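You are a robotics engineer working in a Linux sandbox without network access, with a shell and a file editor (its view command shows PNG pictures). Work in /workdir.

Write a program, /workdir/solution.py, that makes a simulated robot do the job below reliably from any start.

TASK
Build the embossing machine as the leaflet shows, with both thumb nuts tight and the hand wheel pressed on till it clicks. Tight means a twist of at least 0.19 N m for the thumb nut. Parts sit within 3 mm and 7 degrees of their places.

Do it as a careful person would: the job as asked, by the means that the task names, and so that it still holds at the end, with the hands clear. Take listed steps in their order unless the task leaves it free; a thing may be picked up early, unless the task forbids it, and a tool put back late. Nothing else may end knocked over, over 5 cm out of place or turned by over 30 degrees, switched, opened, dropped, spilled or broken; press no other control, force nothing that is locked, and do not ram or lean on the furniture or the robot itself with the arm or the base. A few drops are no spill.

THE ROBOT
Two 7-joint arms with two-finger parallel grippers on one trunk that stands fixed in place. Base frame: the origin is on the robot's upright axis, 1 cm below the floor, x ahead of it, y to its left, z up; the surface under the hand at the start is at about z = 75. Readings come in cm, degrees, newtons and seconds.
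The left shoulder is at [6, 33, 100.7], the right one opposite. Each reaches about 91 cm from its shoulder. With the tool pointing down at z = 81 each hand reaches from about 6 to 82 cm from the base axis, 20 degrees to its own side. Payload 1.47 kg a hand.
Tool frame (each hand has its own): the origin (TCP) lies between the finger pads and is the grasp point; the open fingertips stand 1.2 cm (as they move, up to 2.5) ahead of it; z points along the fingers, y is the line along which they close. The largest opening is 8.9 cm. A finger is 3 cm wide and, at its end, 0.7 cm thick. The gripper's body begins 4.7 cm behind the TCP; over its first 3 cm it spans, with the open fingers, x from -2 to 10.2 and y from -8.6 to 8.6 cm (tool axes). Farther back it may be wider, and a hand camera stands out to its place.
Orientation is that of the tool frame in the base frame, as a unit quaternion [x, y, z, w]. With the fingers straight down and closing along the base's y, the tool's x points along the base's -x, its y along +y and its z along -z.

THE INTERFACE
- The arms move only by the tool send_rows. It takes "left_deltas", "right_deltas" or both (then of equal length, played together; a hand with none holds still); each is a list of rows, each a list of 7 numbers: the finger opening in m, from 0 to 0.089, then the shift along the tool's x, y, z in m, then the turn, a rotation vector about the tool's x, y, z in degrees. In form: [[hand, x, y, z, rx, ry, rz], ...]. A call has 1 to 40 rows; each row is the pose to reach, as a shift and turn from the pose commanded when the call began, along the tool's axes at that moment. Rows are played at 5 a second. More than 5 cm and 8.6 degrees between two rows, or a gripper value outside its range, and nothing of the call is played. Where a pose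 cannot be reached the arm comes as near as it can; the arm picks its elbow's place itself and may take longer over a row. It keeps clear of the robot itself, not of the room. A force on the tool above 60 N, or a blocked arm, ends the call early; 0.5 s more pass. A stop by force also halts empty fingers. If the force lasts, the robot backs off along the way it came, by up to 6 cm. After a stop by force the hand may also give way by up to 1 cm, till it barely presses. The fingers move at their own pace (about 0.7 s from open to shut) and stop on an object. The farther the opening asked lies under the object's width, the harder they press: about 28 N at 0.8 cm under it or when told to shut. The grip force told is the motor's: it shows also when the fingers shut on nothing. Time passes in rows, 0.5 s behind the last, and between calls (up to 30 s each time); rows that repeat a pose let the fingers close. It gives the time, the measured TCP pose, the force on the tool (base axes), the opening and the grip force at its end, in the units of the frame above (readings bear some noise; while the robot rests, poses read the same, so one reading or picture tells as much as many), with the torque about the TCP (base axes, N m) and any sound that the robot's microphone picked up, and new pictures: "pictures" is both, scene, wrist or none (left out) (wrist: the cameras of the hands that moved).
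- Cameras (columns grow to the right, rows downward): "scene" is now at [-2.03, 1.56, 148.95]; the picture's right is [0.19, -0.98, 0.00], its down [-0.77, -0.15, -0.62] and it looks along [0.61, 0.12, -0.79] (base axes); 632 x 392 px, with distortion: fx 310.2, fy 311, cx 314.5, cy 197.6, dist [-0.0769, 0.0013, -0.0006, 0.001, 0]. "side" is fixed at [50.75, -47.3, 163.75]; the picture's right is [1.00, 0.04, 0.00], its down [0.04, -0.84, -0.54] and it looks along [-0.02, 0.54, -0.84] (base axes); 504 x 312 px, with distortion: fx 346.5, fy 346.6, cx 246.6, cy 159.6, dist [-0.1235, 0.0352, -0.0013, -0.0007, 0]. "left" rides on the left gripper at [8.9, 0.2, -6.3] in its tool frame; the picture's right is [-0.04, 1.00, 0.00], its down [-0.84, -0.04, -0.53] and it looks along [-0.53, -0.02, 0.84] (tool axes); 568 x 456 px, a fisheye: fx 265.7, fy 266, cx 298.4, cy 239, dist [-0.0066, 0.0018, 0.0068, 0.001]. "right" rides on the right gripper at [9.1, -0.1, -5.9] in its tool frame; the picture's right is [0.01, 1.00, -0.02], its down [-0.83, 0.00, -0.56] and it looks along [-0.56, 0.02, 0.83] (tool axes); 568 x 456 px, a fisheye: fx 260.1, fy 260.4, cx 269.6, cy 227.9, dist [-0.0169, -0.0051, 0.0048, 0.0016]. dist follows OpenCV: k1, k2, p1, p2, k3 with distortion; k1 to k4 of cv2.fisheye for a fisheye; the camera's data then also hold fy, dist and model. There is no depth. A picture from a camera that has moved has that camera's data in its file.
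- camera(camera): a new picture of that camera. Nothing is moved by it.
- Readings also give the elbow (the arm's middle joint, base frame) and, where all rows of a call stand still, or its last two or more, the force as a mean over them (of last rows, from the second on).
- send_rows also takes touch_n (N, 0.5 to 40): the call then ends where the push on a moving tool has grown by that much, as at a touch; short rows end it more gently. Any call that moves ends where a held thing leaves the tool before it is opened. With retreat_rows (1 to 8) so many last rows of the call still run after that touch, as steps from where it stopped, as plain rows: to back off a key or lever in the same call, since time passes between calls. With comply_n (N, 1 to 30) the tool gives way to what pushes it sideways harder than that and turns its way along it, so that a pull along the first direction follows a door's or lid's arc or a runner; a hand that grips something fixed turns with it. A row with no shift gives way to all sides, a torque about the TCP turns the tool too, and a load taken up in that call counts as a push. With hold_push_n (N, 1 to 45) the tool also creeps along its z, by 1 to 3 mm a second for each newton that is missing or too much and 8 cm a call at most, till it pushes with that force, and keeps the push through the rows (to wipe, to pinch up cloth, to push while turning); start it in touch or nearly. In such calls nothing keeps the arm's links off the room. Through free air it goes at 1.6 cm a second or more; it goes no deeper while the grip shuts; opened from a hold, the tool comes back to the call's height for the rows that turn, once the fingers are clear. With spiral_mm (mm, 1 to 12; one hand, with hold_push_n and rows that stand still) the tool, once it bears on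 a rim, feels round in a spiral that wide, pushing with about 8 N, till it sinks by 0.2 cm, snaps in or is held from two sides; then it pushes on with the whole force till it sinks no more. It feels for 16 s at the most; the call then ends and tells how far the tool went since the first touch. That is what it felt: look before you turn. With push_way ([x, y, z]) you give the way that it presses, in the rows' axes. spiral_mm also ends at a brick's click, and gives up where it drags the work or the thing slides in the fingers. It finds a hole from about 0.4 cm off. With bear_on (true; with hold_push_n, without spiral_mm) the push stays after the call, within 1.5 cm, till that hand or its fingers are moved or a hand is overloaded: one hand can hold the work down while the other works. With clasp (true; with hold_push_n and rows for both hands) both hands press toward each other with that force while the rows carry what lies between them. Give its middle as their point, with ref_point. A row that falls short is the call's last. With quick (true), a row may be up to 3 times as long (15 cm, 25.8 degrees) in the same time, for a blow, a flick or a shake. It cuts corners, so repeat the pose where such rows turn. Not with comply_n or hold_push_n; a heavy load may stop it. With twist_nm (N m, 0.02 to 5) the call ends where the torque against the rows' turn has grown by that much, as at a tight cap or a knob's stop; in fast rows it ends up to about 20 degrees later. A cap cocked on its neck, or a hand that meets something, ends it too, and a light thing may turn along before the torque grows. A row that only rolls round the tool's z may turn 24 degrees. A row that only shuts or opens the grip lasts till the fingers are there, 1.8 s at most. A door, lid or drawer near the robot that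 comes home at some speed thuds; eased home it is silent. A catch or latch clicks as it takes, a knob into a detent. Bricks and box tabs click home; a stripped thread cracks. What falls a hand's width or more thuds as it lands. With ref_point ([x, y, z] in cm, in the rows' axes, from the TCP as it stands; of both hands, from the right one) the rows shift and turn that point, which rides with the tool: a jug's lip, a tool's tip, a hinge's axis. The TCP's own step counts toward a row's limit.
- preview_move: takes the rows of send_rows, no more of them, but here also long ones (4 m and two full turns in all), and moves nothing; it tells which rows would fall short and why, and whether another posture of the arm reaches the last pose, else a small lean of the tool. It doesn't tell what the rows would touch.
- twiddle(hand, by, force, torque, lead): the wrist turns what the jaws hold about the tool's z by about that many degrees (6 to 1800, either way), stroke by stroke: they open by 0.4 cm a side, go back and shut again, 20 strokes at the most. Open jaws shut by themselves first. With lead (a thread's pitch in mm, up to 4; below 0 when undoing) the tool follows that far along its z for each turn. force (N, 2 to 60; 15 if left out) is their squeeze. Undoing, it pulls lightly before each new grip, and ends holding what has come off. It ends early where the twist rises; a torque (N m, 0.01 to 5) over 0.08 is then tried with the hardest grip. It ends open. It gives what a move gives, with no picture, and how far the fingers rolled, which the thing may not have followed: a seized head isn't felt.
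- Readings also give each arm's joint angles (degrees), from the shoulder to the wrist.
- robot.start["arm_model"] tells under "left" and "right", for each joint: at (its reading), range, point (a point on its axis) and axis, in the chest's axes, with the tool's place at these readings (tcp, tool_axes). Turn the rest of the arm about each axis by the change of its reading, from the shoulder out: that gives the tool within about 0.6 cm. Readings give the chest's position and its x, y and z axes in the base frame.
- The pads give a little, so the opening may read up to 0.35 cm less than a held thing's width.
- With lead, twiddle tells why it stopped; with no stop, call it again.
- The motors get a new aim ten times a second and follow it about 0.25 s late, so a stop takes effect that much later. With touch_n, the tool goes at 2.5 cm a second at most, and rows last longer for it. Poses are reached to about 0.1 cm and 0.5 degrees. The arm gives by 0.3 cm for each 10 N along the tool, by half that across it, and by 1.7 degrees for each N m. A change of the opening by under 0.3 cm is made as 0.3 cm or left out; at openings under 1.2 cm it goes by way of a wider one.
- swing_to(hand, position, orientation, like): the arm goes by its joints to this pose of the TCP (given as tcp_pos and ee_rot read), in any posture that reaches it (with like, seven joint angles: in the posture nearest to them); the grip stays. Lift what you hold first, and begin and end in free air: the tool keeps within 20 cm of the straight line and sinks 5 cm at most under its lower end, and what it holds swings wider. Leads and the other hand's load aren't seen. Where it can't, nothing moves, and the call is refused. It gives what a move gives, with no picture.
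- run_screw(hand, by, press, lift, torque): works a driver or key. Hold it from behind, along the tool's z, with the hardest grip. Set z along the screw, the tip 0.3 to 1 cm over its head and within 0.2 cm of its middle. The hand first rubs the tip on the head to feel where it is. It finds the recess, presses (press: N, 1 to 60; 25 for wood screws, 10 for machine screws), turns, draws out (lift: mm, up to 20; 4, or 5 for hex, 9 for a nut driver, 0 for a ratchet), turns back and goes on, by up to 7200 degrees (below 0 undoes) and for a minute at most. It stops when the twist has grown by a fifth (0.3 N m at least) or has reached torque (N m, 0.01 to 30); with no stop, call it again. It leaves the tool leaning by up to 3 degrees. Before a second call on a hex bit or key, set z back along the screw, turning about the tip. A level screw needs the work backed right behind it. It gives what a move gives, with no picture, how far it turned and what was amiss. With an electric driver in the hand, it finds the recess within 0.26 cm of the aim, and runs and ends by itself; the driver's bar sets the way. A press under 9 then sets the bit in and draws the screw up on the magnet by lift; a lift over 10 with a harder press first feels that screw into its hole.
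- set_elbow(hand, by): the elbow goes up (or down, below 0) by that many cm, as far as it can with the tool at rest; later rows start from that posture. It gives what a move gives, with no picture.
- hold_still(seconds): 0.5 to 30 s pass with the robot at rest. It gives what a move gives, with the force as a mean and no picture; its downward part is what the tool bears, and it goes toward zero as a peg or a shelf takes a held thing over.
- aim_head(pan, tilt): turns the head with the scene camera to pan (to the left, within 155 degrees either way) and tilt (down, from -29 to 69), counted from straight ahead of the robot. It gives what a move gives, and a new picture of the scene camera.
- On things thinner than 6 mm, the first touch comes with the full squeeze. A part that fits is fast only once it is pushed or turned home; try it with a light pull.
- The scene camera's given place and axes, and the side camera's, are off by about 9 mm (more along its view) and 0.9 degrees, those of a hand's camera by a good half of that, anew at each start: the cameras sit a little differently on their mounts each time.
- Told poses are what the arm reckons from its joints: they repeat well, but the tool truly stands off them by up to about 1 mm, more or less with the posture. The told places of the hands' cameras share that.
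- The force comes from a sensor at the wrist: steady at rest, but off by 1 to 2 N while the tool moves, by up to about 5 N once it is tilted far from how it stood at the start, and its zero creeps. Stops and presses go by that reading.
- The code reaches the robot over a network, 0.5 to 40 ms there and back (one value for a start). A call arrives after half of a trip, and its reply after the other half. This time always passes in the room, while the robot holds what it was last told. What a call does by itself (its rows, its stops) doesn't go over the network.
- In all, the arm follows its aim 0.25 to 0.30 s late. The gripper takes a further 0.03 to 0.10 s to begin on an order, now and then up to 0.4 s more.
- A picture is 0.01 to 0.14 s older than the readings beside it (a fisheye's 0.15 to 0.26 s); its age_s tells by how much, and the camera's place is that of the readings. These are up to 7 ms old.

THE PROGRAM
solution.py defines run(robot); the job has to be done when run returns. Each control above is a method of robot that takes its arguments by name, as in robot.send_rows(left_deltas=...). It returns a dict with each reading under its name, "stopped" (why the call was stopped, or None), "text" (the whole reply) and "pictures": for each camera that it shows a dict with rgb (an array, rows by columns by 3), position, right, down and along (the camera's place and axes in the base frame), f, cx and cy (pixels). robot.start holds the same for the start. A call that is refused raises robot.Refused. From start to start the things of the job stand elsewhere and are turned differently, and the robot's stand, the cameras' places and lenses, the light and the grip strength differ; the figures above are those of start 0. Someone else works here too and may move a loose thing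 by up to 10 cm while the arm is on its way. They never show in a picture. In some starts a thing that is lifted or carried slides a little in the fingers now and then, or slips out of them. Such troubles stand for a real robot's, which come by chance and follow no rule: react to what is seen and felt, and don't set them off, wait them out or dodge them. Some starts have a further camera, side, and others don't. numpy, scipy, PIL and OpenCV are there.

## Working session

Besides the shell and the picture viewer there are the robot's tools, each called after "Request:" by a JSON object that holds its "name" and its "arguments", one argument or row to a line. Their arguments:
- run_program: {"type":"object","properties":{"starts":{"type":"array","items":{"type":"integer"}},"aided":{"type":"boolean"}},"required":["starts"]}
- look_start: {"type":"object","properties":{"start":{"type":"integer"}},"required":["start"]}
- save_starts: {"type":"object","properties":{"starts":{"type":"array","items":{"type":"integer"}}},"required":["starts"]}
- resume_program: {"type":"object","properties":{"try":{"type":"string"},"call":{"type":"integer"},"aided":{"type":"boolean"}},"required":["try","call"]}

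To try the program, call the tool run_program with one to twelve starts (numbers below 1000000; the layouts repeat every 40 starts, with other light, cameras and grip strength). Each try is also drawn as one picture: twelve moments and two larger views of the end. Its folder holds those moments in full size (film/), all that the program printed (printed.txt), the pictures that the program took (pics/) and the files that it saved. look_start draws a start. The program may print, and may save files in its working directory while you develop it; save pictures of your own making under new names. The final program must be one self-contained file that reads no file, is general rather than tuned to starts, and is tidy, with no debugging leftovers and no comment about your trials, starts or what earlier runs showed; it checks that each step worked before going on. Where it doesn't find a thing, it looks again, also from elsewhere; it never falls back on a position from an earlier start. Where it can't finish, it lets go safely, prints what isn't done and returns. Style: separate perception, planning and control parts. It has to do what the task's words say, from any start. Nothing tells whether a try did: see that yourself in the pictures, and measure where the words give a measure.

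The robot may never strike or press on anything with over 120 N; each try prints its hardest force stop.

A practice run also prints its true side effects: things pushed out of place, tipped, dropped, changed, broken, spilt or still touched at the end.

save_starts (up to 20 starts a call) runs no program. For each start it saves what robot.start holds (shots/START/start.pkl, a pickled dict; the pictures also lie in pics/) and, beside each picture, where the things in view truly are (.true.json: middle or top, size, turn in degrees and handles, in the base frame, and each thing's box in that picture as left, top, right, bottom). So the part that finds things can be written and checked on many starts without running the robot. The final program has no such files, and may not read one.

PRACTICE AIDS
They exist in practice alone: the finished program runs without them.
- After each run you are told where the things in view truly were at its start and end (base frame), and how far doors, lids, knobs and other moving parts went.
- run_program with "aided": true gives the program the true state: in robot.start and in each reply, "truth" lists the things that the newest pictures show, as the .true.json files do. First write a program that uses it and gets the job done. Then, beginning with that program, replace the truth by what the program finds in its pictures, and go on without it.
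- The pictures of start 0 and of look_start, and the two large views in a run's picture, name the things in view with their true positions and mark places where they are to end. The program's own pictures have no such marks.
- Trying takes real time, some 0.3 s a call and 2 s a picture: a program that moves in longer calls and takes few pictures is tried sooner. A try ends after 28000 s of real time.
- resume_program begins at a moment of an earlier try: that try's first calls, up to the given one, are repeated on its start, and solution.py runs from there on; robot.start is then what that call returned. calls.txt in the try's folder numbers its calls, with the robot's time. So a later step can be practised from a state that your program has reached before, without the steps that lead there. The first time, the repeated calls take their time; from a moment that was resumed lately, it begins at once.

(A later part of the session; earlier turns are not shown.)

View /workdir/dev/m.png

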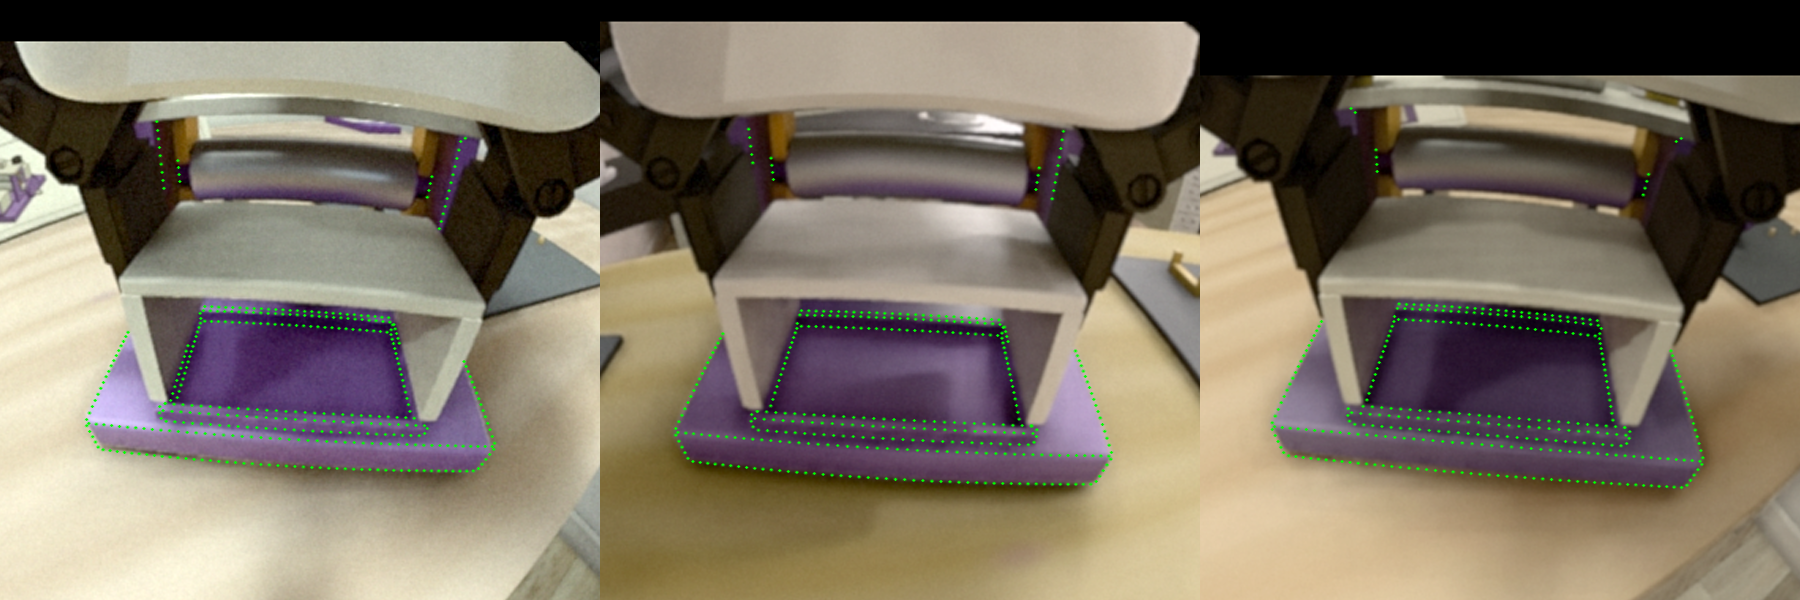

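```bash
cd /workdir && ls && wc -l src/*.py && cat src/i_job.py
```

```text
dev
pics
runs
shots
solution.py
src
start0
   202 src/a_geometry.py
   150 src/b_shapes.py
   267 src/c_vision.py
   307 src/d_finding.py
   189 src/e_reach.py
   317 src/f_plans.py
   138 src/g_arm.py
   188 src/h_bench.py
   483 src/i_job.py
  2241 total
# =====================================================================================================
# Control: taking parts and putting them down
# =====================================================================================================

TOUCH, PUSH, PULL = 4.0, 6.0, 12.0


class Handler:
    """Takes loose parts, puts them down, and slides the frame."""

    def __init__(self, bench):
        self.bench, self.world = bench, bench.world
        self.planner = Planner(self.world, {side: arm.reach for side, arm in bench.arms.items()})
        self.taken_from = None

    def sight_frame(self, views):
        """Fits the frame to the views anew. Returns whether they show it near its known place."""
        frame, support = refit_frame(self.world, views, self.world.frame.pose)
        note('frame', round(support, 2), to_step(inv(self.world.frame.pose) @ frame.pose), off_truth(frame))
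        if support > FRAME_SEEN:
            self.world.frame = frame
        return support > FRAME_SEEN

    def find_frame(self, arm):
        world = self.world
        frame, support = find_moved_frame(world, self.bench.views_of(arm, world.frame.middle, (24, 24), 25, 14.0))
        note('frame wide', round(support, 2), to_step(inv(world.frame.pose) @ frame.pose), off_truth(frame))
        if support < 0.8 * FRAME_SEEN:
            raise Trouble("the frame is not to be seen")
        world.frame = frame

    def sight(self, arm, part, views):
        """The part as the views show it. One that is no longer there is looked for later."""
        world = self.world
        if part is world.frame:
            if not self.sight_frame(views):
                self.find_frame(arm)
            if gap(part.pose, world.frame.pose)[0] > 1:
                raise Trouble("the frame has been moved")
            return world.frame
        world.loose.remove(part)
        seen, merit = refit_part(part, views, world)
        latest = best_fit([seen], views[-1:], LEVEL, (2,), world.things())[1]
        note('sight', part.kind, round(merit, 2), round(latest, 2), to_step(inv(part.pose) @ seen.pose), off_truth(seen))
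        if merit < 0.8 * PART_SEEN or latest < 0.3 * PART_SEEN:
            self.bench.lose(part.kind, part.middle)
            raise Trouble(f"the {part.kind} is not where it was")
        world.loose.append(seen)
        return seen

    def inspect(self, arm, part):
        """The part seen from close by, and the views of it."""
        views = self.bench.views_of(arm, part.middle, [14 + part.radius] * 2, 25)
        return self.sight(arm, part, views), views

    def close_on(self, arm, part, plan, views):
        """Brings the open fingers round the part and shuts them. Returns the part as last seen."""
        tool = part.pose @ plan.grasp.hold
        arm.grip = plan.opening
        self.bench.go(arm, [backed_off(tool, part), tool])
        part = self.sight(arm, part, views + [arm.look()])
        tool = part.pose @ plan.grasp.hold
        if gap(arm.pose, backed_off(tool, part))[0] > 2:
            self.bench.go(arm, [backed_off(tool, part), tool])
        if not arm.follow([backed_off(tool, part), tool @ shift(z=-0.3)], pace=0.4, touch_n=TOUCH, rest=2)["stopped"]:
            arm.move(tool, pace=0.15, touch_n=TOUCH, rest=2)
        if gap(arm.pose, tool)[0] > 0.3:
            arm.move(backed_off(arm.pose, part), pace=1.0)
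            raise Trouble(f"the fingers met something on their way to the {part.kind}")
        arm.set_grip(plan.grasp.width - 0.9)
        if not -0.5 < arm.opening - plan.grasp.width < 0.3:
            self.let_go(arm, part, plan.opening)
            raise Trouble(f"the fingers missed the {part.kind}")
        return part

    def pick(self, part, plan, views):
        arm = self.bench.arms[plan.side]
        part = self.close_on(arm, part, plan, views)
        self.world.loose.remove(part)
        self.taken_from = part.middle
        arm.load, arm.load_width = part.at(inv(plan.grasp.hold)), arm.opening
        way = [pose @ inv(part.pose) @ arm.pose for pose in way_out(part)]
        start, stopped = arm.pose, arm.follow(way, pace=0.5, touch_n=PULL, rest=1)["stopped"]
        self.check_hold(arm)
        if stopped:
            arm.move(start, pace=0.3, touch_n=PULL, rest=1)
            self.world.loose.append(arm.held)
            self.let_go(arm, part, plan.opening)
            raise Trouble(f"the {part.kind} is caught")
        return arm

    def holds(self, arm):
        """Whether the hand still has a load. One that it has lost is looked for later."""
        if arm.load and arm.opening < arm.load_width - 0.4:
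            self.bench.lose(arm.load.kind, arm.pose[:3, 3], self.taken_from)
            arm.load = None
        return arm.load is not None

    def check_hold(self, arm):
        if not self.holds(arm):
            raise Trouble("the part slipped out of the fingers")

    def sight_load(self, arm):
        """Sees how the part sits in the fingers. Returns the view, and whether it shows the part."""
        self.check_hold(arm)
        view = arm.look()
        load, support = refit_load(arm.load, [view], self.world.things())
        note('load', round(support, 2), to_step(inv(arm.load.pose) @ load.pose), off_truth(load.at(arm.pose @ load.pose)))
        if support > LOAD_SEEN:
            arm.load = load
            view.riders[-1] = arm.held
        return view, support > LOAD_SEEN

    def let_go(self, arm, part, opening=None):
        arm.set_grip(opening or arm.opening + 0.8)
        arm.load = None
        arm.move(backed_off(arm.pose, part), pace=0.7, rest=1)

    def put_down(self, arm, goal):
        tool = goal @ inv(arm.load.pose)
        self.bench.go(arm, [shift(z=2.0) @ tool, tool])
        self.sight_load(arm)
        if gap(tool, goal @ inv(arm.load.pose))[1] < 15:
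            tool = goal @ inv(arm.load.pose)
        arm.follow([shift(z=1.0) @ tool, shift(z=-0.8) @ tool], pace=0.15, touch_n=TOUCH)
        part = laid_flat(arm.held, arm.load.at(goal).probes[:, 2].min())
        self.world.loose.append(part)
        self.let_go(arm, part)

    def free_hands(self):
        """Puts down what the hands still hold: on a free spot, or else on what is right below."""
        for arm in self.bench.arms.values():
            if self.holds(arm):
                goal = self.planner.aside(arm.side, arm.held, inv(arm.load.pose), arm.load_width)
                if goal is not None:
                    self.put_down(arm, goal)
                else:
                    arm.move(shift(z=self.world.table - arm.pose[2, 3]) @ arm.pose, pace=0.3, touch_n=TOUCH)
                    self.world.loose.append(arm.held)
                    self.let_go(arm, arm.held)

    def fetch(self, seat):
        """Takes a part for the seat in a grasp in which it can go in. Returns the arm, and the part's place."""
        bench, planner = self.bench, self.planner
        for _ in range(5):
            bench.search(seat.kind)
            plans = [(part, planner.to_seat(part, seat, 5)) for part in self.world.loose if part.kind == seat.kind]
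            part, plan = min(plans, key=lambda pair: pair[1].cost if pair[1] else 100 + tilt(pair[0].pose) - 50 * planner.can_take(pair[0]))
            part, views = self.inspect(bench.arms[plan.side] if plan else bench.nearest_arm(part.middle), part)
            if plan := planner.to_seat(part, seat):
                return self.pick(part, plan, views), seat.poses[plan.goal]
            move = None
            if planner.can_take(part):
                move = planner.to_better_place(part, seat)
            elif other := planner.in_the_way(part):
                shunned, (part, views) = part.middle, self.inspect(bench.nearest_arm(other.middle), other)
                move = planner.to_spots(part, planner.free_spots(part, shunned))
            if not move:
                break
            self.put_down(self.pick(part, move[0], views), move[1])
        raise Trouble(f"there is no way to take the {seat.name} to its place")

    def slide_frame(self, goal):
        world, plan = self.world, self.planner.frame_slide(goal)
        if plan:
            arm = self.bench.arms[plan.side]
            frame = self.close_on(arm, world.frame, plan, [])
            hold = inv(frame.pose) @ arm.pose
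            relief = shift(z=0.1 * (norm(hold[:2, 3]) < 3))
            arm.follow([relief @ between(frame.pose, goal, share) @ hold for share in np.linspace(0, 1, 11)] + [goal @ hold],
                       pace=0.6, spin=2.5, rest=2)
            reached = arm.pose @ inv(hold)
            world.frame = frame.at(shift(*reached[:2, 3], world.table) @ turn("z", heading(reached)))
            self.let_go(arm, frame, plan.opening)
            if not self.sight_frame(self.bench.views_of(arm, world.frame.middle, [20], 30)):
                self.find_frame(arm)


# =====================================================================================================
# Control: fitting the parts
# =====================================================================================================

SNUG, TIGHT, HOLD_DOWN, HARDEST_PRESS = 0.12, 0.36, 8.0, 50.0
LIKELY, SURELY = 0.25, 0.4
IN_SEAT, ON_STUD = 0.45, 1.2


def nudges(kind):
    """The offsets at which a part is tried in turn. A platform's place is least sure along the feed."""
    offsets = grid(0.48, 0.12)[::-1, :2]
    return offsets[np.argsort(norm(offsets * (1.0, 0.55 if kind == "platform" else 1.05), axis=1), kind="stable")[:21]]


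class Builder(Handler):
    """Fits the parts, one after the other."""

    def __init__(self, bench):
        super().__init__(bench)
        self.open_seats = leaflet_seats(self.world.scale)
        self.tried_place, self.felt, self.cramped = None, False, False

    def station_frame(self, seat):
        """Slides the frame to where the arms reach the seat; up to the last nut one place serves for all."""
        count = max(1, sum(other.kind not in ("platform", "wheel") for other in self.open_seats))
        due, later = self.open_seats[:count], self.open_seats[count:]
        if seat.kind in ("long roller", "wheel") or self.planner.station_cost(self.world.frame.pose[None], [seat])[0] > 2.0:
            goal = self.planner.station(due, later)
            if goal is not None:
                self.slide_frame(goal)

    def tool_for(self, arm, place, offset=(0, 0, 0)):
        """The tool's pose that brings its load to a place in the frame."""
        return self.world.frame.pose @ shift(*offset) @ place @ inv(arm.load.pose)

    def shortfall(self, arm, place):
        """Where the held part is against its place, in the frame's axes."""
        return (inv(self.world.frame.pose) @ arm.held.pose)[:3, 3] - place[:3, 3]

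    def line_up(self, arm, seat, place):
        """Carries the part to the start of its way in, and corrects its pose by the hand's camera."""
        searched = False
        for looks in range(8):
            hover, home = self.tool_for(arm, place, seat.way[0]), self.tool_for(arm, place)
            if self.planner.room(home, arm.load_width, self.world.things()) < -0.1:
                raise Trouble("the part has shifted too far in the fingers")
            distance, angle = gap(arm.pose, hover)
            if distance > 7 or angle > 25 or not looks:
                self.bench.go(arm, [shift(z=2.5 if arm.reach.slack(shift(z=2.5) @ hover) > 1 else 0.5) @ hover, hover, home])
            else:
                arm.move(hover, pace=1.0, rest=2)
                if distance < 0.1 + 0.03 * looks and angle < 1.2 + 0.2 * looks:
                    return
            view, load_seen = self.sight_load(arm)
            if looks and not load_seen:
                raise Trouble("the part is not seen in the fingers")
            if not self.sight_frame([view]) and not searched:
                searched = True
                self.find_frame(arm)
        raise Trouble("the part can't be lined up")

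    def lower(self, arm, seat, place):
        """Lowers the part until it bears; where it catches on the way, tries again a little aside."""
        way = np.vstack([seat.way, (0, 0, -0.5)])
        height, leeway = way[0, 2], self.world.scale * (1.0 if seat.kind == "nut" else 0.33)
        for x, y in nudges(seat.kind):
            if x or y:
                arm.move(shift(z=0.4) @ arm.pose, pace=0.3, rest=1)
                height = self.shortfall(arm, place)[2]
            here = [np.interp(-height, -way[:, 2], column) for column in way.T]
            offsets = np.vstack([here, way[way[:, 2] < height]]) + (x, y, 0)
            arm.move(self.tool_for(arm, place, offsets[0]), pace=0.2, rest=2)
            arm.follow([self.tool_for(arm, place, offset) for offset in offsets[1:]], pace=0.18, touch_n=PUSH, rest=1)
            note('lower', f'({x:g}, {y:g})', self.shortfall(arm, place))
            self.check_hold(arm)
            if self.shortfall(arm, place)[2] < leeway:
                return True
        self.withdraw(arm, seat, place)
        return False

    def withdraw(self, arm, seat, place):
        """Draws a part that did not go in straight back."""
        outward = np.eye(3)[seat.way[0].argmax()]
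        distance = (seat.way[0] - self.shortfall(arm, place)) @ outward
        if arm.move(shift(*self.world.frame.pose[:3, :3] @ outward * distance) @ arm.pose, pace=0.4, touch_n=PULL, rest=1)["stopped"]:
            self.check_hold(arm)
            self.let_go(arm, arm.held)
            raise Trouble(f"the {seat.name} does not come out again")

    # ----- the thumb nuts

    def past_handle(self, arm):
        """How far, within half a turn, the fingers at the nut have rolled past the bridge's handle."""
        x, y = self.world.frame.pose[:2, :2] @ (STUD - HANDLE)
        return (np.degrees(np.arctan2(y, x)) - heading(arm.pose) - 90) % 180

    def grip_nut(self, arm, flats, latest):
        """Winds the wrist back above the nut and grips two flats, with the fingers at most so far past the handle."""
        nut = self.world.fitted[-1]
        width, yaw = NUT_WIDTH * nut.scale, heading(arm.pose) + wrap(flats - heading(arm.pose), NUT_FLAT)
        above = shift(*nut.pose[:3, 3]) @ shift(z=1.02 + finger_tip(width) + 1.7) @ turn("z", yaw + 180) @ TOOL_DOWN
        arm.grip = width + 0.7
        arm.move(above, pace=0.9, rest=1)
        backs = arm.roll_left(-1) // NUT_FLAT * NUT_FLAT - NUT_FLAT * np.arange(4)
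        back = next(back for back in backs if 42 <= (self.past_handle(arm) - back) % 180 <= latest)
        arm.roll(-back, 22)
        above = above @ turn("z", -back)
        arm.follow([above, shift(z=-1.7) @ above], pace=0.4, touch_n=TOUCH, rest=2)
        if above[2, 3] - arm.pose[2, 3] > 1.4:
            arm.set_grip(width - 0.9)
        if not -0.5 < arm.opening - width < 0.35:
            raise Trouble("the fingers missed the nut")

    def stroke(self, arm, flats, tightening):
        """Turns the nut by one stroke and lets go of it. Returns whether the twist stopped the wrist.

        For tightening the hand presses down, so that the frame does not turn along.
        """
        short = tightening or self.cramped
        self.grip_nut(arm, flats, 88 if short else 138)
        start, past = arm.pose, self.past_handle(arm)
        if tightening:
            reply = arm.roll(40, 2, wait=4, hold_push_n=HOLD_DOWN, twist_nm=TIGHT)
        else:
            ends = [end for end in range(135, 450, NUT_FLAT) if end % 180 and end - past < arm.roll_left(1)]
            reply = arm.roll(ends[0 if short else -1] - past, 18, hold_push_n=3.0, twist_nm=SNUG)
        stopped = "torque" in (reply["stopped"] or "") and start[2, 3] - arm.pose[2, 3] < 0.6
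        note('stroke', int(tightening), round(past), round(self.past_handle(arm)), to_step(inv(start) @ arm.pose)[:3], arm.joints[[2, 6]], arm.opening, arm.force, stopped)
        arm.set_grip(arm.opening + 0.35)
        arm.move(shift(z=1.7) @ arm.pose, pace=0.9, rest=1)
        return stopped

    def turn_down(self, arm):
        """Runs the nut down, then tightens it until it has stopped the wrist twice more.

        If a stop proves false, the fingers have met the bridge's handle, and from then on they keep beside it.
        """
        world, stops, flats = self.world, 0, heading(self.world.fitted[-1].pose)
        for _ in range(45):
            stopped, before = self.stroke(arm, flats, stops > 0), world.frame.pose
            flats = heading(arm.pose)
            if (stops or stopped) and not self.sight_frame(views := [arm.look()]):
                frame, support = find_moved_frame(world, views)
                world.frame = frame if support > FRAME_SEEN else world.frame
            if stops and not stopped:
                stopped = gap(before, world.frame.pose)[1] > 20
                self.cramped |= not stopped
            stops = stops + 1 if stopped else 0
            if stops == 3:
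                return
        raise Trouble("the nut does not tighten")

    def fasten(self, seat):
        """Screws down the nut that sits on its stud."""
        world, nut = self.world, self.world.fitted[-1]
        tools = [shift(z=5.5) @ nut.pose @ turn("z", yaw) @ TOOL_DOWN for yaw in range(0, 360, NUT_FLAT)]

        def effort(arm, tool):
            return arm.reach.posture([tool, shift(z=-2.0) @ tool])[1] + np.dot(gap(arm.pose, tool), (0.05, 0.01))

        arm, tool = min(itertools.product(self.bench.arms.values(), tools), key=lambda pair: effort(*pair))
        arm.grip = opening = NUT_WIDTH * nut.scale + 0.7
        self.bench.go(arm, [tool, shift(z=-2.0) @ tool])
        try:
            self.turn_down(arm)
        finally:
            arm.set_grip(opening)
            arm.move(shift(z=tool[2, 3] + 1.0 - arm.pose[2, 3]) @ arm.pose, pace=0.7, rest=1)
        self.tried_place = shift(*seat.poses[0][:3, 3]) @ turn("z", heading(arm.pose) - heading(world.frame.pose))

    # ----- the hand wheel

    def slide_on(self, arm, seat, place):
        """Slides the wheel onto its shaft as far as its catch."""
        for y, z in nudges(seat.kind):
            depth = min(self.shortfall(arm, place)[0] + 0.4, seat.way[0, 0])
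            arm.move(self.tool_for(arm, place, (depth, y, z)), pace=0.2, rest=2)
            arm.move(self.tool_for(arm, place, (-0.6, y, z)), pace=0.1, touch_n=PUSH, rest=1)
            note('slide on', f'({y:g}, {z:g})', self.shortfall(arm, place))
            self.check_hold(arm)
            if self.shortfall(arm, place)[0] < 0.8:
                return True
        return False

    def squeeze(self, arm, brace):
        """Presses both hands toward each other along the shaft until the wheel clicks, and eases off again."""
        def step(distance):
            link.call("send_rows", **{
                f"{hand.side}_deltas": hand.rows([shift(*sense * share * distance * along) @ hand.pose for share in (0.5, 1, 1, 1)])
                for hand, sense in ((arm, -1), (brace, 1))})

        link, along, steps = self.bench.link, self.world.frame.pose[:3, 0], 0
        idle = arm.force @ along
        while not link.clicked and steps < 25 and arm.force @ along - idle < HARDEST_PRESS:
            step(0.1)
            steps += 1
            note('squeeze', arm.force @ self.world.frame.pose[:3, :3], carry(inv(self.world.frame.pose), [arm.held.pose[:3, 3], brace.pose[:3, 3]]).ravel(), link.reply.get("heard"))
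        for _ in range(steps):
            if arm.force @ along - idle > 2.0:
                step(-0.1)
        return link.clicked

    def press_on(self, arm, seat, place):
        """Presses the wheel onto the lower roller's shaft, while the other hand backs the shaft's far end."""
        bench, brace, scale = self.bench, self.bench.other(arm), self.world.scale
        clear, close = (self.world.frame.pose @ bracing(scale, distance) for distance in (1.5, 0.15))
        brace.grip = SHUT
        bench.parked.discard(brace)
        bench.travel(brace, [clear, close])
        brace.move(close, pace=0.15, touch_n=3.0, rest=1)
        bench.link.clicked = False
        clicked = self.slide_on(arm, seat, place) and self.squeeze(arm, brace)
        brace.move(clear @ inv(close) @ brace.pose, pace=0.5)
        if not clicked:
            self.withdraw(arm, seat, place)
        return clicked

    # ----- one step of the leaflet

    def insert(self, arm, seat, place):
        if seat.kind == "wheel":
            return self.press_on(arm, seat, place)
        return self.lower(arm, seat, place)

    def fit(self, seat):
        """Brings a part into its seat and lets go of it."""
        self.station_frame(seat)
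        arm, place = self.fetch(seat)
        self.tried_place, self.felt = place, False
        for _ in range(2):
            self.line_up(arm, seat, place)
            checkpoint(self, seat.name + ' hover', arm.side, place)
            if self.insert(arm, seat, place):
                self.felt = True
                self.let_go(arm, arm.held)
                return
        raise Trouble(f"the {seat.name} does not go in")

    def sits(self, seat, leeway):
        """Looks whether a part sits in the seat, and takes note of it. One that was felt to go in may show less clearly."""
        bench, world = self.bench, self.world
        world.built.pop(seat.name, None)
        part = Body(seat.kind, self.tried_place, world.scale)
        target, way_in = carry(world.frame.pose, part.middle), np.diag(seat.way[0])[seat.way[0].argmax()]
        arm = min(bench.arms.values(), key=lambda hand: norm(hand.pose[:3, 3] - target))
        views = [arm.look()] if self.felt and norm(arm.pose[:3, 3] - target) < 10 else []
        for thorough in ((False, True) if views else (True,)):
            if thorough:
                views += bench.views_of(arm, target, [14 + part.radius] * 2, 30)
            if not self.sight_frame(views) and thorough:
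                self.find_frame(arm)
            due = part.at(world.frame.pose @ part.pose)
            seen, merit = find_seated(due, world.frame.pose[:3, :3] @ way_in, views, [world.frame] + world.fitted)
            note('sits', round(merit, 2), (seen.middle - due.middle) @ world.frame.pose[:3, :3], to_step(inv(due.pose) @ seen.pose)[3:], off_truth(due))
            if merit > (LIKELY if self.felt else SURELY):
                world.loose = [other for other in world.loose if not overlap(seen, other)]
                off = inv(due.pose) @ seen.pose
                if norm(seen.middle - due.middle) < leeway and tilt(off) < (8 if part.radius < 3 else 5):
                    world.built[seat.name] = part.at(part.pose @ turn("z", heading(off) if seat.kind == "nut" else 0))
                    return True
                if thorough:
                    world.loose.append(seen)
        if self.felt:
            bench.lose(seat.kind, target)
        return False

    def complete(self, seat):
        """Does one step of the leaflet, going on from wherever an earlier attempt ended."""
        checkpoint(self, seat.name)
        self.free_hands()
        leeway = ON_STUD if seat.kind == "nut" else IN_SEAT
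        unpressed = seat.kind == "wheel" and not self.felt
        if self.tried_place is None or not self.sits(seat, 0.0 if unpressed else leeway):
            self.fit(seat)
            if not self.sits(seat, leeway):
                raise Trouble("the part is not seen in its seat")
        if seat.kind == "nut":
            self.fasten(seat)
            if not self.sits(seat, IN_SEAT):
                raise Trouble("the nut is not seen down on the bridge")

    def draw_back(self):
        """Slides the machine away from the table's edge, if it stands too near it."""
        goal = self.planner.station([], [])
        if goal is not None:
            self.slide_frame(goal)

    def build(self):
        while self.open_seats and persist(self.open_seats[0].name, lambda: self.complete(self.open_seats[0]), 8):
            self.open_seats, self.tried_place = self.open_seats[1:], None
        persist("letting go", self.free_hands, 3)
        checkpoint(self, 'built')
        persist("drawing the machine back", self.draw_back, 2)


def run(robot):
    bench, undone = Bench(robot), leaflet_seats(1.0)
    if persist("looking at the table", bench.survey, 3):
        builder = Builder(bench)
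        builder.build()
        undone = builder.open_seats
    for arm in bench.arms.values():
        persist("clearing the hands", lambda: bench.park(arm), 3)
    print("Not done: " + ", ".join(seat.name for seat in undone) if undone else "The machine is built.")
```

```bash
cd /workdir && cat src/f_plans.py
```

```text
# A seat lists the poses, in the frame's axes, in which a part sits right, and the offsets along its way in.
Seat = namedtuple("Seat", "name kind poses way")
# A grasp gives the tool's pose in the part's axes.
Grasp = namedtuple("Grasp", "hold width cost")
Transfer = namedtuple("Transfer", "side grasp opening goal cost")

LOWER_AXIS, WHEEL_SEAT = 4.6, 8.65


def leaflet_seats(scale):
    """The seats of all parts, in the order of the leaflet."""
    def seat(name, kind, place, turns, *way):
        return Seat(name, kind, [shift(*scale * np.array(place)) @ spin for spin in turns], scale * np.array(way))

    def spins(axis, angles):
        return [turn(axis, angle) for angle in angles]

    # A roller's gear and a block's flange go down beside the upright, and only then up against it.
    seats, ends = [], (("gear", -1), ("wheel", 1))
    for kind, level, axis in (("long roller", "lower", LOWER_AXIS), ("short roller", "upper", LOWER_AXIS + JOURNAL + BLOCK_HEIGHT)):
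        top = UPRIGHT_TOP - axis
        seats.append(seat(kind, kind, (0, 0, axis), spins("x", range(-60, 61, 15)),
                          (-0.35, 0, top + 2.2), (-0.35, 0, top + 0.85), (-0.08, 0, top + 0.8)))
        seats += [seat(f"{level} bearing block at the {end} end", "block", (a * BLOCK_SEAT, 0, axis + JOURNAL / 2), spins("z", [90 - 90 * a]),
                       (-a * 0.2, 0, top + 0.3), (-a * 0.2, 0, top - 1.25), (a * 0.08, 0, top - 1.3)) for end, a in ends]
    seats.append(seat("top bridge", "bridge", (0, 0, UPRIGHT_TOP), spins("z", (0, 180)), (0, 0, 2.6)))
    seats += [seat(f"thumb nut at the {end} end", "nut", (*a * STUD, UPRIGHT_TOP + BRIDGE_PLATE),
                   spins("z", range(0, 360, NUT_FLAT)), (0, 0, 2.0)) for end, a in ends]
    seats += [seat(f"{which} feed platform", "platform", (0, a * POCKET_Y, DECK), spins("z", (0, 180)),
                   (0, a * 1.2, 1.8), (0, 0, 1.2)) for which, a in (("rear", 1), ("front", -1))]
    return seats + [seat("hand wheel", "wheel", (WHEEL_SEAT, 0, LOWER_AXIS), [np.eye(4)], (2.6, 0, 0))]


def pinches(point, width, depths, leans, turns=(np.eye(4),), cost=0.0, asides=(0.0,)):
    """Grasps that close on a point along y, from above or leaning about y, with the camera on either side.

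    The fingertips pass the point by one of the depths, and the pads' middle lies one of the ways aside;
    the first of each is preferred.
    """
    return [Grasp(shift(*point) @ spin @ turn("y", lean) @ shift(aside) @ turn("z", flip) @ TOOL_DOWN @ shift(z=depth - finger_tip(width)),
                  width, cost + 2 * abs(depth - depths[0]) + 0.5 * abs(aside - asides[0]))
            for spin, lean, flip, depth, aside in itertools.product(turns, leans, (0, 180), depths, asides)]


@lru_cache(None)
def seating_grasps(kind, scale):
    """The grasps in which a part can go into its seat."""
    leans, across = range(-40, 41, 10), [turn("z", 90)]
    if kind.endswith("roller"):
        return pinches((0, 0, 0), 2.6 * scale, (1.0, 0.6), range(-30, 31, 10), [turn("x", roll) for roll in range(-30, 31, 15)])
    if kind == "block":
        return [grasp for lean in (3, 8, 13) for grasp in pinches(
            (FLANGE_FACE * scale - 0.1, 0, 0.65 + 3 * np.sin(np.radians(lean))), 1.8 * scale, (0,), [-lean], asides=(-1.5,))]
    if kind == "bridge":
        return (pinches((0, 0, 1.9 * scale), 1.25 * scale, (0.9, 0.6, 0.3), leans)
                + pinches((0, 0, 1.9 * scale), 5.5 * scale, (0.9, 0.6, 0.3), leans, across, 1.0))
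    if kind == "nut":
        return pinches((0, 0, 0.9 * scale), NUT_WIDTH * scale, (0.5,), [0], [turn("z", yaw) for yaw in range(0, 180, NUT_FLAT)])
    if kind == "platform":
        return pinches((0, 0, 3.3 * scale), 8.0 * scale, (0.9,), leans, across)
    return pinches((0.1 * scale, 0, 0), 5.2 * scale, (1.0,), range(10, 41, 10))


@lru_cache(None)
def moving_grasps(kind, scale):
    """The grasps in which a part can be put down elsewhere."""
    all_round, grasps, asides = range(-180, 180, 15), list(seating_grasps(kind, scale)), (0.0, -1.1, 1.1)
    if kind == "block":
        for (x, width, yaw), z in itertools.product(((-0.4, 1.8, 0), (0.3, 0.96, 0), (0, 1.35, 90)), (0, -0.5, 0.5)):
            grasps += pinches(scale * np.array([x, 0, BLOCK_HEIGHT / 2 + z]), width * scale, (0.45, 0.15), all_round,
                              [turn("z", yaw)], 2 * abs(z), asides)
        grasps += pinches((0, 0, BLOCK_HEIGHT / 2 * scale), 1.9 * scale, (0.45, 0.15, -0.15), all_round, [turn("x", 90)], 0, asides)
    if kind == "nut":
        grasps += pinches((0, 0, 0.8 * scale), NUT_WIDTH * scale, (0.4, 0.15), all_round,
                          [turn("z", yaw) for yaw in range(0, 180, NUT_FLAT)], asides=asides)
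    if kind == "bridge":
        for a in (-1, 1):
            grasps += pinches(scale * np.array([0, a * 1.9, BRIDGE_PLATE / 2]), BRIDGE_PLATE * scale, (0.4,), [0], [turn("x", -90 * a)], 1.0)
    if kind == "platform":
        grasps += pinches((0, 0, 3.8 * scale), 5.0 * scale, (1.2,), all_round, cost=0.5)
        grasps += pinches((0, 0, 2.3 * scale), 8.0 * scale, (0.6, 0.0), all_round, [turn("z", 90)], 0.5)
        for a in (-1, 1):
            grasps += pinches((a * 3.3 * scale, 0, 3.3 * scale), 5.0 * scale, (1.0,), all_round, cost=1.0)
    return grasps


def way_out(part):
    """The poses through which a part leaves its place: up, and a wheel first off its peg."""
    if part.kind == "wheel" and abs(part.pose[2, 0]) < 0.3:
        return [shift(z=0.05) @ part.pose @ shift(3.3 * part.scale), shift(z=2) @ part.pose @ shift(3.3 * part.scale)]
    return [shift(z=2.5) @ part.pose]


def backed_off(tool, part):
    """The tool drawn back until its fingers are clear of the part."""
    return tool @ shift(z=-(5.0 if part.kind == "wheel" else 3.5))


def bracing(scale, distance):
    """The tool's pose, in the frame's axes, in which its shut fingertips stand so far from the lower gear's face."""
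    return (shift(-GEAR_FACE * scale - distance, 0, (LOWER_AXIS - 0.1) * scale) @ turn("y", -22) @ shift(-1.62)
            @ TOOL_DOWN @ shift(z=0.15 - finger_tip(SHUT)))


def resting_poses(part, spot, slant=0, tipped=0):
    """Poses in which the part can be let go at the spot, on its foot or tipped; from a slant it falls into place."""
    rests = RESTS[part.kind][part.kind == "wheel":][tipped:tipped + 1]
    slants = [turn(axis, sense * slant) for axis in "xy" for sense in (-1, 1)] if slant else [np.eye(4)]
    return [set_on(part, spot, turn("z", yaw) @ over @ rest) for yaw, over, rest in
            itertools.product(range(0, 360 if tipped else SEARCHES[search_kind(part.kind)][4], 30), slants, rests)]


class Planner:
    """Chooses arms, grasps and places."""

    def __init__(self, world, reaches):
        self.world, self.reaches = world, reaches

    def room(self, tool, opening, obstacles):
        return clearance([hand_at(tool, opening)], obstacles, self.world.table, 1.0)

    def picking(self, side, part, grasp):
        """What it costs to take the part in this grasp, and how wide the fingers open for it."""
        tool, obstacles = part.pose @ grasp.hold, self.world.things(but=part)
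        way = [backed_off(tool, part), between(backed_off(tool, part), tool, 0.5), tool]
        best = np.inf, None
        for play, cost in ((1.4, 0.0), (0.7, 1.0)):
            opening = min(grasp.width + play, WIDE_OPEN)
            room = self.room(tool, opening, obstacles)
            if room > 0.1 and cost < best[0] and self.room(tool, opening, [part]) > 0.03:
                room = min(room, *(self.room(pose, opening, obstacles) for pose in way[:2]))
                if room > 0.1:
                    best = min(best, (cost + 10 * max(0.0, 0.3 - room), opening))
        if best[1] is None:
            return best
        return best[0] + self.reaches[side].posture(way + [pose @ grasp.hold for pose in way_out(part)])[1], best[1]

    def placing(self, side, part, grasp, way):
        """What it costs to bring the part along the way and let go at its end."""
        tools, obstacles = [pose @ grasp.hold for pose in way], self.world.things(but=part)
        opening = min(grasp.width + 0.7, WIDE_OPEN)
        room = self.room(tools[-1], opening, obstacles)
        if room < 0.05:
            return np.inf
        tools.append(backed_off(tools[-1], part))
        room = min(room, self.room(tools[0], opening, obstacles), self.room(tools[-1], opening, obstacles))
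        hidden = any(obstacle.blocks(part.at(way[0]).middle[None], carry(tools[0], CAMERA))[0] for obstacle in obstacles)
        return 6 * max(0.0, 0.5 - room) + 4 * hidden + self.reaches[side].posture(tools)[1] if room > 0.05 else np.inf

    def transfer(self, part, grasps, goals, offsets, patience=40):
        """The best arm, grasp and goal for bringing the part to one of the goals, by way of the offsets."""
        holds, ups, options = np.array([grasp.hold for grasp in grasps]), np.array([part.pose] + goals)[:, 2, :3].T, []
        tips = np.array([carry(grasp.hold, [(x, 0, finger_tip(grasp.width)) for x in (-1.5, 1.5)]) for grasp in grasps])
        above_foot = ((tips @ ups).min(1) > part.scale * (part.shape.corners @ ups).min(0)).T
        for side, reach in self.reaches.items():
            picks, places = part.pose @ holds, np.array(goals)[:, None] @ holds
            slack = np.minimum(reach.slack(picks), np.minimum(reach.slack(places), reach.slack(shift(*offsets[0]) @ places)))
            lean = np.degrees(np.arccos(np.clip(-picks[:, 2, 2], -1, 1))), np.degrees(np.arccos(np.clip(-places[..., 2, 2], -1, 1)))
            cost = (lean[0] / 20) ** 2 + (lean[1] / 15) ** 2 + [grasp.cost for grasp in grasps] + 1 / np.maximum(slack, 0.3)
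            fit = (slack > 0.4) & (np.maximum(*lean) < 62) & above_foot[0] & above_foot[1:]
            options += [(cost[n, k], side, k, n) for n, k in zip(*np.nonzero(fit))]
        best, picking = None, {}
        for cost, side, k, n in sorted(options):
            if best and (cost > best.cost or patience <= 0):
                break
            if (side, k) not in picking:
                picking[side, k] = self.picking(side, part, grasps[k])
            effort, opening = picking[side, k]
            if np.isfinite(effort):
                patience -= 1
                effort += self.placing(side, part, grasps[k], [shift(*offset) @ goals[n] for offset in offsets] + [goals[n]])
                if np.isfinite(effort) and (best is None or cost + effort < best.cost):
                    best = Transfer(side, grasps[k], opening, n, cost + effort)
        return best

    def to_seat(self, part, seat, patience=40):
        frame = self.world.frame.pose
        return self.transfer(part, seating_grasps(part.kind, part.scale), [frame @ pose for pose in seat.poses],
                             seat.way @ frame[:3, :3].T, patience)

    def without(self, *parts):
        """A planner for the table as it would be without these loose parts."""
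        world = copy.copy(self.world)
        world.loose = [part for part in world.loose if part not in parts]
        return Planner(world, self.reaches)

    def free_spots(self, part, shunned=None):
        """Level places with room for the part: far from a shunned point, or else where both arms reach."""
        world, girth = self.world, part.scale * norm(part.shape.corners[:, :2], axis=1).max()
        places = grid(45, 1.5) + (55, 0, 0)
        places = places[world.inside_edge(places) > girth + 2.0]
        places[:, 2] = world.ground(places)
        ring = lathe("z", ((0, girth + 0.7),), sides=8)
        level = np.all([world.ground(places + offset) == places[:, 2] for offset in ring], axis=0)
        crowd = np.vstack([thing.probes for thing in world.things(but=part)])
        room = np.full(len(places), np.inf)
        for height in np.unique(places[:, 2]):
            here = places[:, 2] == height
            room[here] = KDTree(crowd[crowd[:, 2] > height + 0.3, :2]).query(places[here, :2])[0] - girth
        tools = np.array([shift(*place) @ shift(z=4) @ TOOL_DOWN for place in places])
        slacks = np.array([reach.slack(tools) for reach in self.reaches.values()])
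        merit = 2 * np.minimum(room, 3.0) + np.minimum(slacks.max(0), 3) - norm(places - part.middle, axis=1) / 15
        if shunned is None:
            merit += np.clip(slacks.min(0), -8, 3)
        else:
            merit += np.minimum(np.minimum(*(norm(places - point, axis=1) for point in (shunned, world.frame.middle))), 22)
        spots = []
        for k in np.argsort(-merit):
            if level[k] and room[k] > 0.8 and slacks[:, k].max() > -3 and all(norm(places[k] - spot) > 5 for spot in spots):
                spots.append(places[k])
        return spots[:8]

    def to_any(self, part, goals):
        """The best transfer after which the part looks as at one of the goals, with its goal."""
        goals = [goal @ same for goal in goals for same in symmetries(part.kind, part.scale)]
        plan = goals and self.transfer(part, moving_grasps(part.kind, part.scale), goals, [(0, 0, 2.0)])
        return (plan, goals[plan.goal]) if plan else None

    def to_better_place(self, part, seat):
        """A transfer to a free spot from which the part can be seated; failing that, to any spot."""
        spots, later = self.free_spots(part), self.without(part)
        for spot in spots:
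            onward = ranked((goal, -plan.cost) for goal in resting_poses(part, spot) if (plan := later.to_seat(part.at(goal), seat, 0)))
            if move := self.to_any(part, [goal for goal, merit in onward if merit > onward[0][1] - 1.5]):
                return move
        return self.to_spots(part, spots)

    def to_spots(self, part, spots):
        """A transfer to one of the spots. A part that has fallen over and can't be set upright is turned halfway."""
        manners = [(slant, tipped) for tipped in range(1 if part.pose[2, 2] > 0.8 else 3) for slant in (0, 15, 30)]
        for manner, spot in itertools.product(manners, spots):
            if move := self.to_any(part, resting_poses(part, spot, *manner)):
                return move
        return None

    def can_take(self, part):
        return self.transfer(part, moving_grasps(part.kind, part.scale), [part.pose], [(0, 0, 2.0)], 0) is not None

    def in_the_way(self, part):
        """A loose part that keeps the hands from this one and can be taken out of the way."""
        near = sorted((other for other in self.world.loose if other is not part), key=lambda other: other.distance(part.probes).min())[:4]
        for others in itertools.chain(itertools.combinations(near, 1), itertools.combinations(near, 2)):
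            if self.without(*others).can_take(part):
                for other in others:
                    if self.to_spots(other, self.free_spots(other, part.middle)):
                        return other
        return None

    def aside(self, side, part, hold, width):
        """A pose in which the arm can put down the part that it holds."""
        for tipped, spot in itertools.product(range(4), self.free_spots(part)):
            goals = [goal @ same for goal in resting_poses(part, spot, 0, tipped) for same in symmetries(part.kind, part.scale)]
            for goal in sorted(goals, key=lambda goal: (goal @ hold)[2, 2])[:24]:
                if np.isfinite(self.placing(side, part, Grasp(hold, width, 0.0), [shift(z=2.0) @ goal, goal])):
                    return goal
        return None

    # ----- where the frame stands

    def station_cost(self, poses, seats):
        """How badly the arms reach the seats with the frame at each of the poses."""
        world, cost = self.world, np.zeros(len(poses))
        for seat in seats:
            place = seat.poses[0][:3, 3]
            hand = shift(*place) @ shift(z=max(seat.way[0, 2], 3.0) + 3.0)
            leans = {"platform": turn("x", -10 * np.sign(place[1])), "wheel": turn("y", 25)}
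            tools = poses @ hand @ leans.get(seat.kind, np.eye(4)) @ TOOL_DOWN
            short = {side: np.maximum(0, 2.0 - reach.slack(tools)) for side, reach in self.reaches.items()}
            owner = "left" if seat.kind in ROLLER_BOARD_KINDS else "right"
            cost += 3 * np.minimum(*short.values()) + 0.6 * np.minimum(short[owner], 10.0 if seat.kind == "platform" else 2.0)
            if seat.kind == "wheel":
                cost += 3 * short["right"] + 3 * np.maximum(0, 2.0 - self.reaches["left"].slack(poses @ shift(z=3) @ bracing(world.scale, 0)))
                crowd = np.vstack([thing.probes for thing in [world.leaflet] + world.boards])
                tall = KDTree(crowd[crowd[:, 2] > world.table + 1.7, :2])
                cost += 2 * np.maximum(0, 7.0 - tall.query((poses @ shift(*place + seat.way[0]))[:, :2, 3])[0])
        return cost

    def station(self, due, later):
        """A better pose to which the frame can slide, so that the arms reach the seats; None if it stands well."""
        world, frame = self.world, self.world.frame
        yaws = range(-130, 131, 10) if world.built else range(-60, 61, 5)
        moves = np.array([(0, 0, 0), *itertools.product(range(-20, 9), range(-16, 17), yaws)], float)
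        poses = np.array([shift(x, y) @ frame.pose @ turn("z", yaw) for x, y, yaw in moves])
        half, corners = frame.scale * frame.shape.high[:2], frame.scale * frame.shape.solids[0]
        margin = world.inside_edge(corners @ poses[:, :3, :3].swapaxes(1, 2) + poses[:, None, :3, 3]).min(1)
        cost = self.station_cost(poses, due) + 0.3 * self.station_cost(poses, later)
        cost += 0.8 * np.maximum(0, 1.0 - margin) if later else 3.0 * np.maximum(0, 1.5 - margin)
        for part in world.loose:
            cost += np.maximum(0, 3.5 + part.radius - (abs((inv(poses) @ np.r_[part.middle, 1])[:, :2]) - half).max(1))
        cost += norm(moves[:, :2], axis=1) / 20 + abs(moves[:, 2]) / 60
        crowd = np.vstack([thing.probes for thing in [world.leaflet] + world.boards + world.loose])
        crowd = crowd[(crowd[:, 2] < world.table + 6) & (norm(crowd - frame.middle, axis=1) < 40)]

        def room(pose):
            return min((abs(carry(inv(pose), crowd)[:, :2]) - half).max(1).min(), world.inside_edge(carry(pose, corners)).min() + 4)

        for k in np.argsort(cost):
            if cost[k] > cost[0] - 1.0:
                break
            if margin[k] > -1.5 and room(poses[k]) > 1.0 and all(
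                    room(between(frame.pose, poses[k], share)) > min(0.6, room(frame.pose) - 0.1) for share in np.linspace(0.1, 0.9, 9)):
                return poses[k]
        return None

    def frame_slide(self, goal):
        """The transfer that slides the frame to the goal: by the bridge's handle once that is fast, else by an upright."""
        world, scale, leans = self.world, self.world.scale, range(-40, 41, 10)
        kinds = [part.kind for part in world.built.values()]
        if "nut" in kinds:
            world = copy.copy(world)
            world.frame, world.built = world.machine, {}
            grasps = pinches((0, 0, (UPRIGHT_TOP + 1.9) * scale), 1.25 * scale, (0.9, 0.6, 0.3), leans)
        else:
            grasps = [grasp for a in (-1, 1) for grasp in
                      pinches(scale * np.array([a * STUD[0], -a * 0.9, 9.0]), 0.8 * scale, (0.9, 0.5), leans, [turn("z", 90)])
                      + pinches(scale * np.array([a * STUD[0], 0, 9.5]), 5.2 * scale, (1.5,), leans, cost=1.0)]
        return Planner(world, self.reaches).transfer(world.frame, grasps, [goal], [(0, 0, 0)])
```

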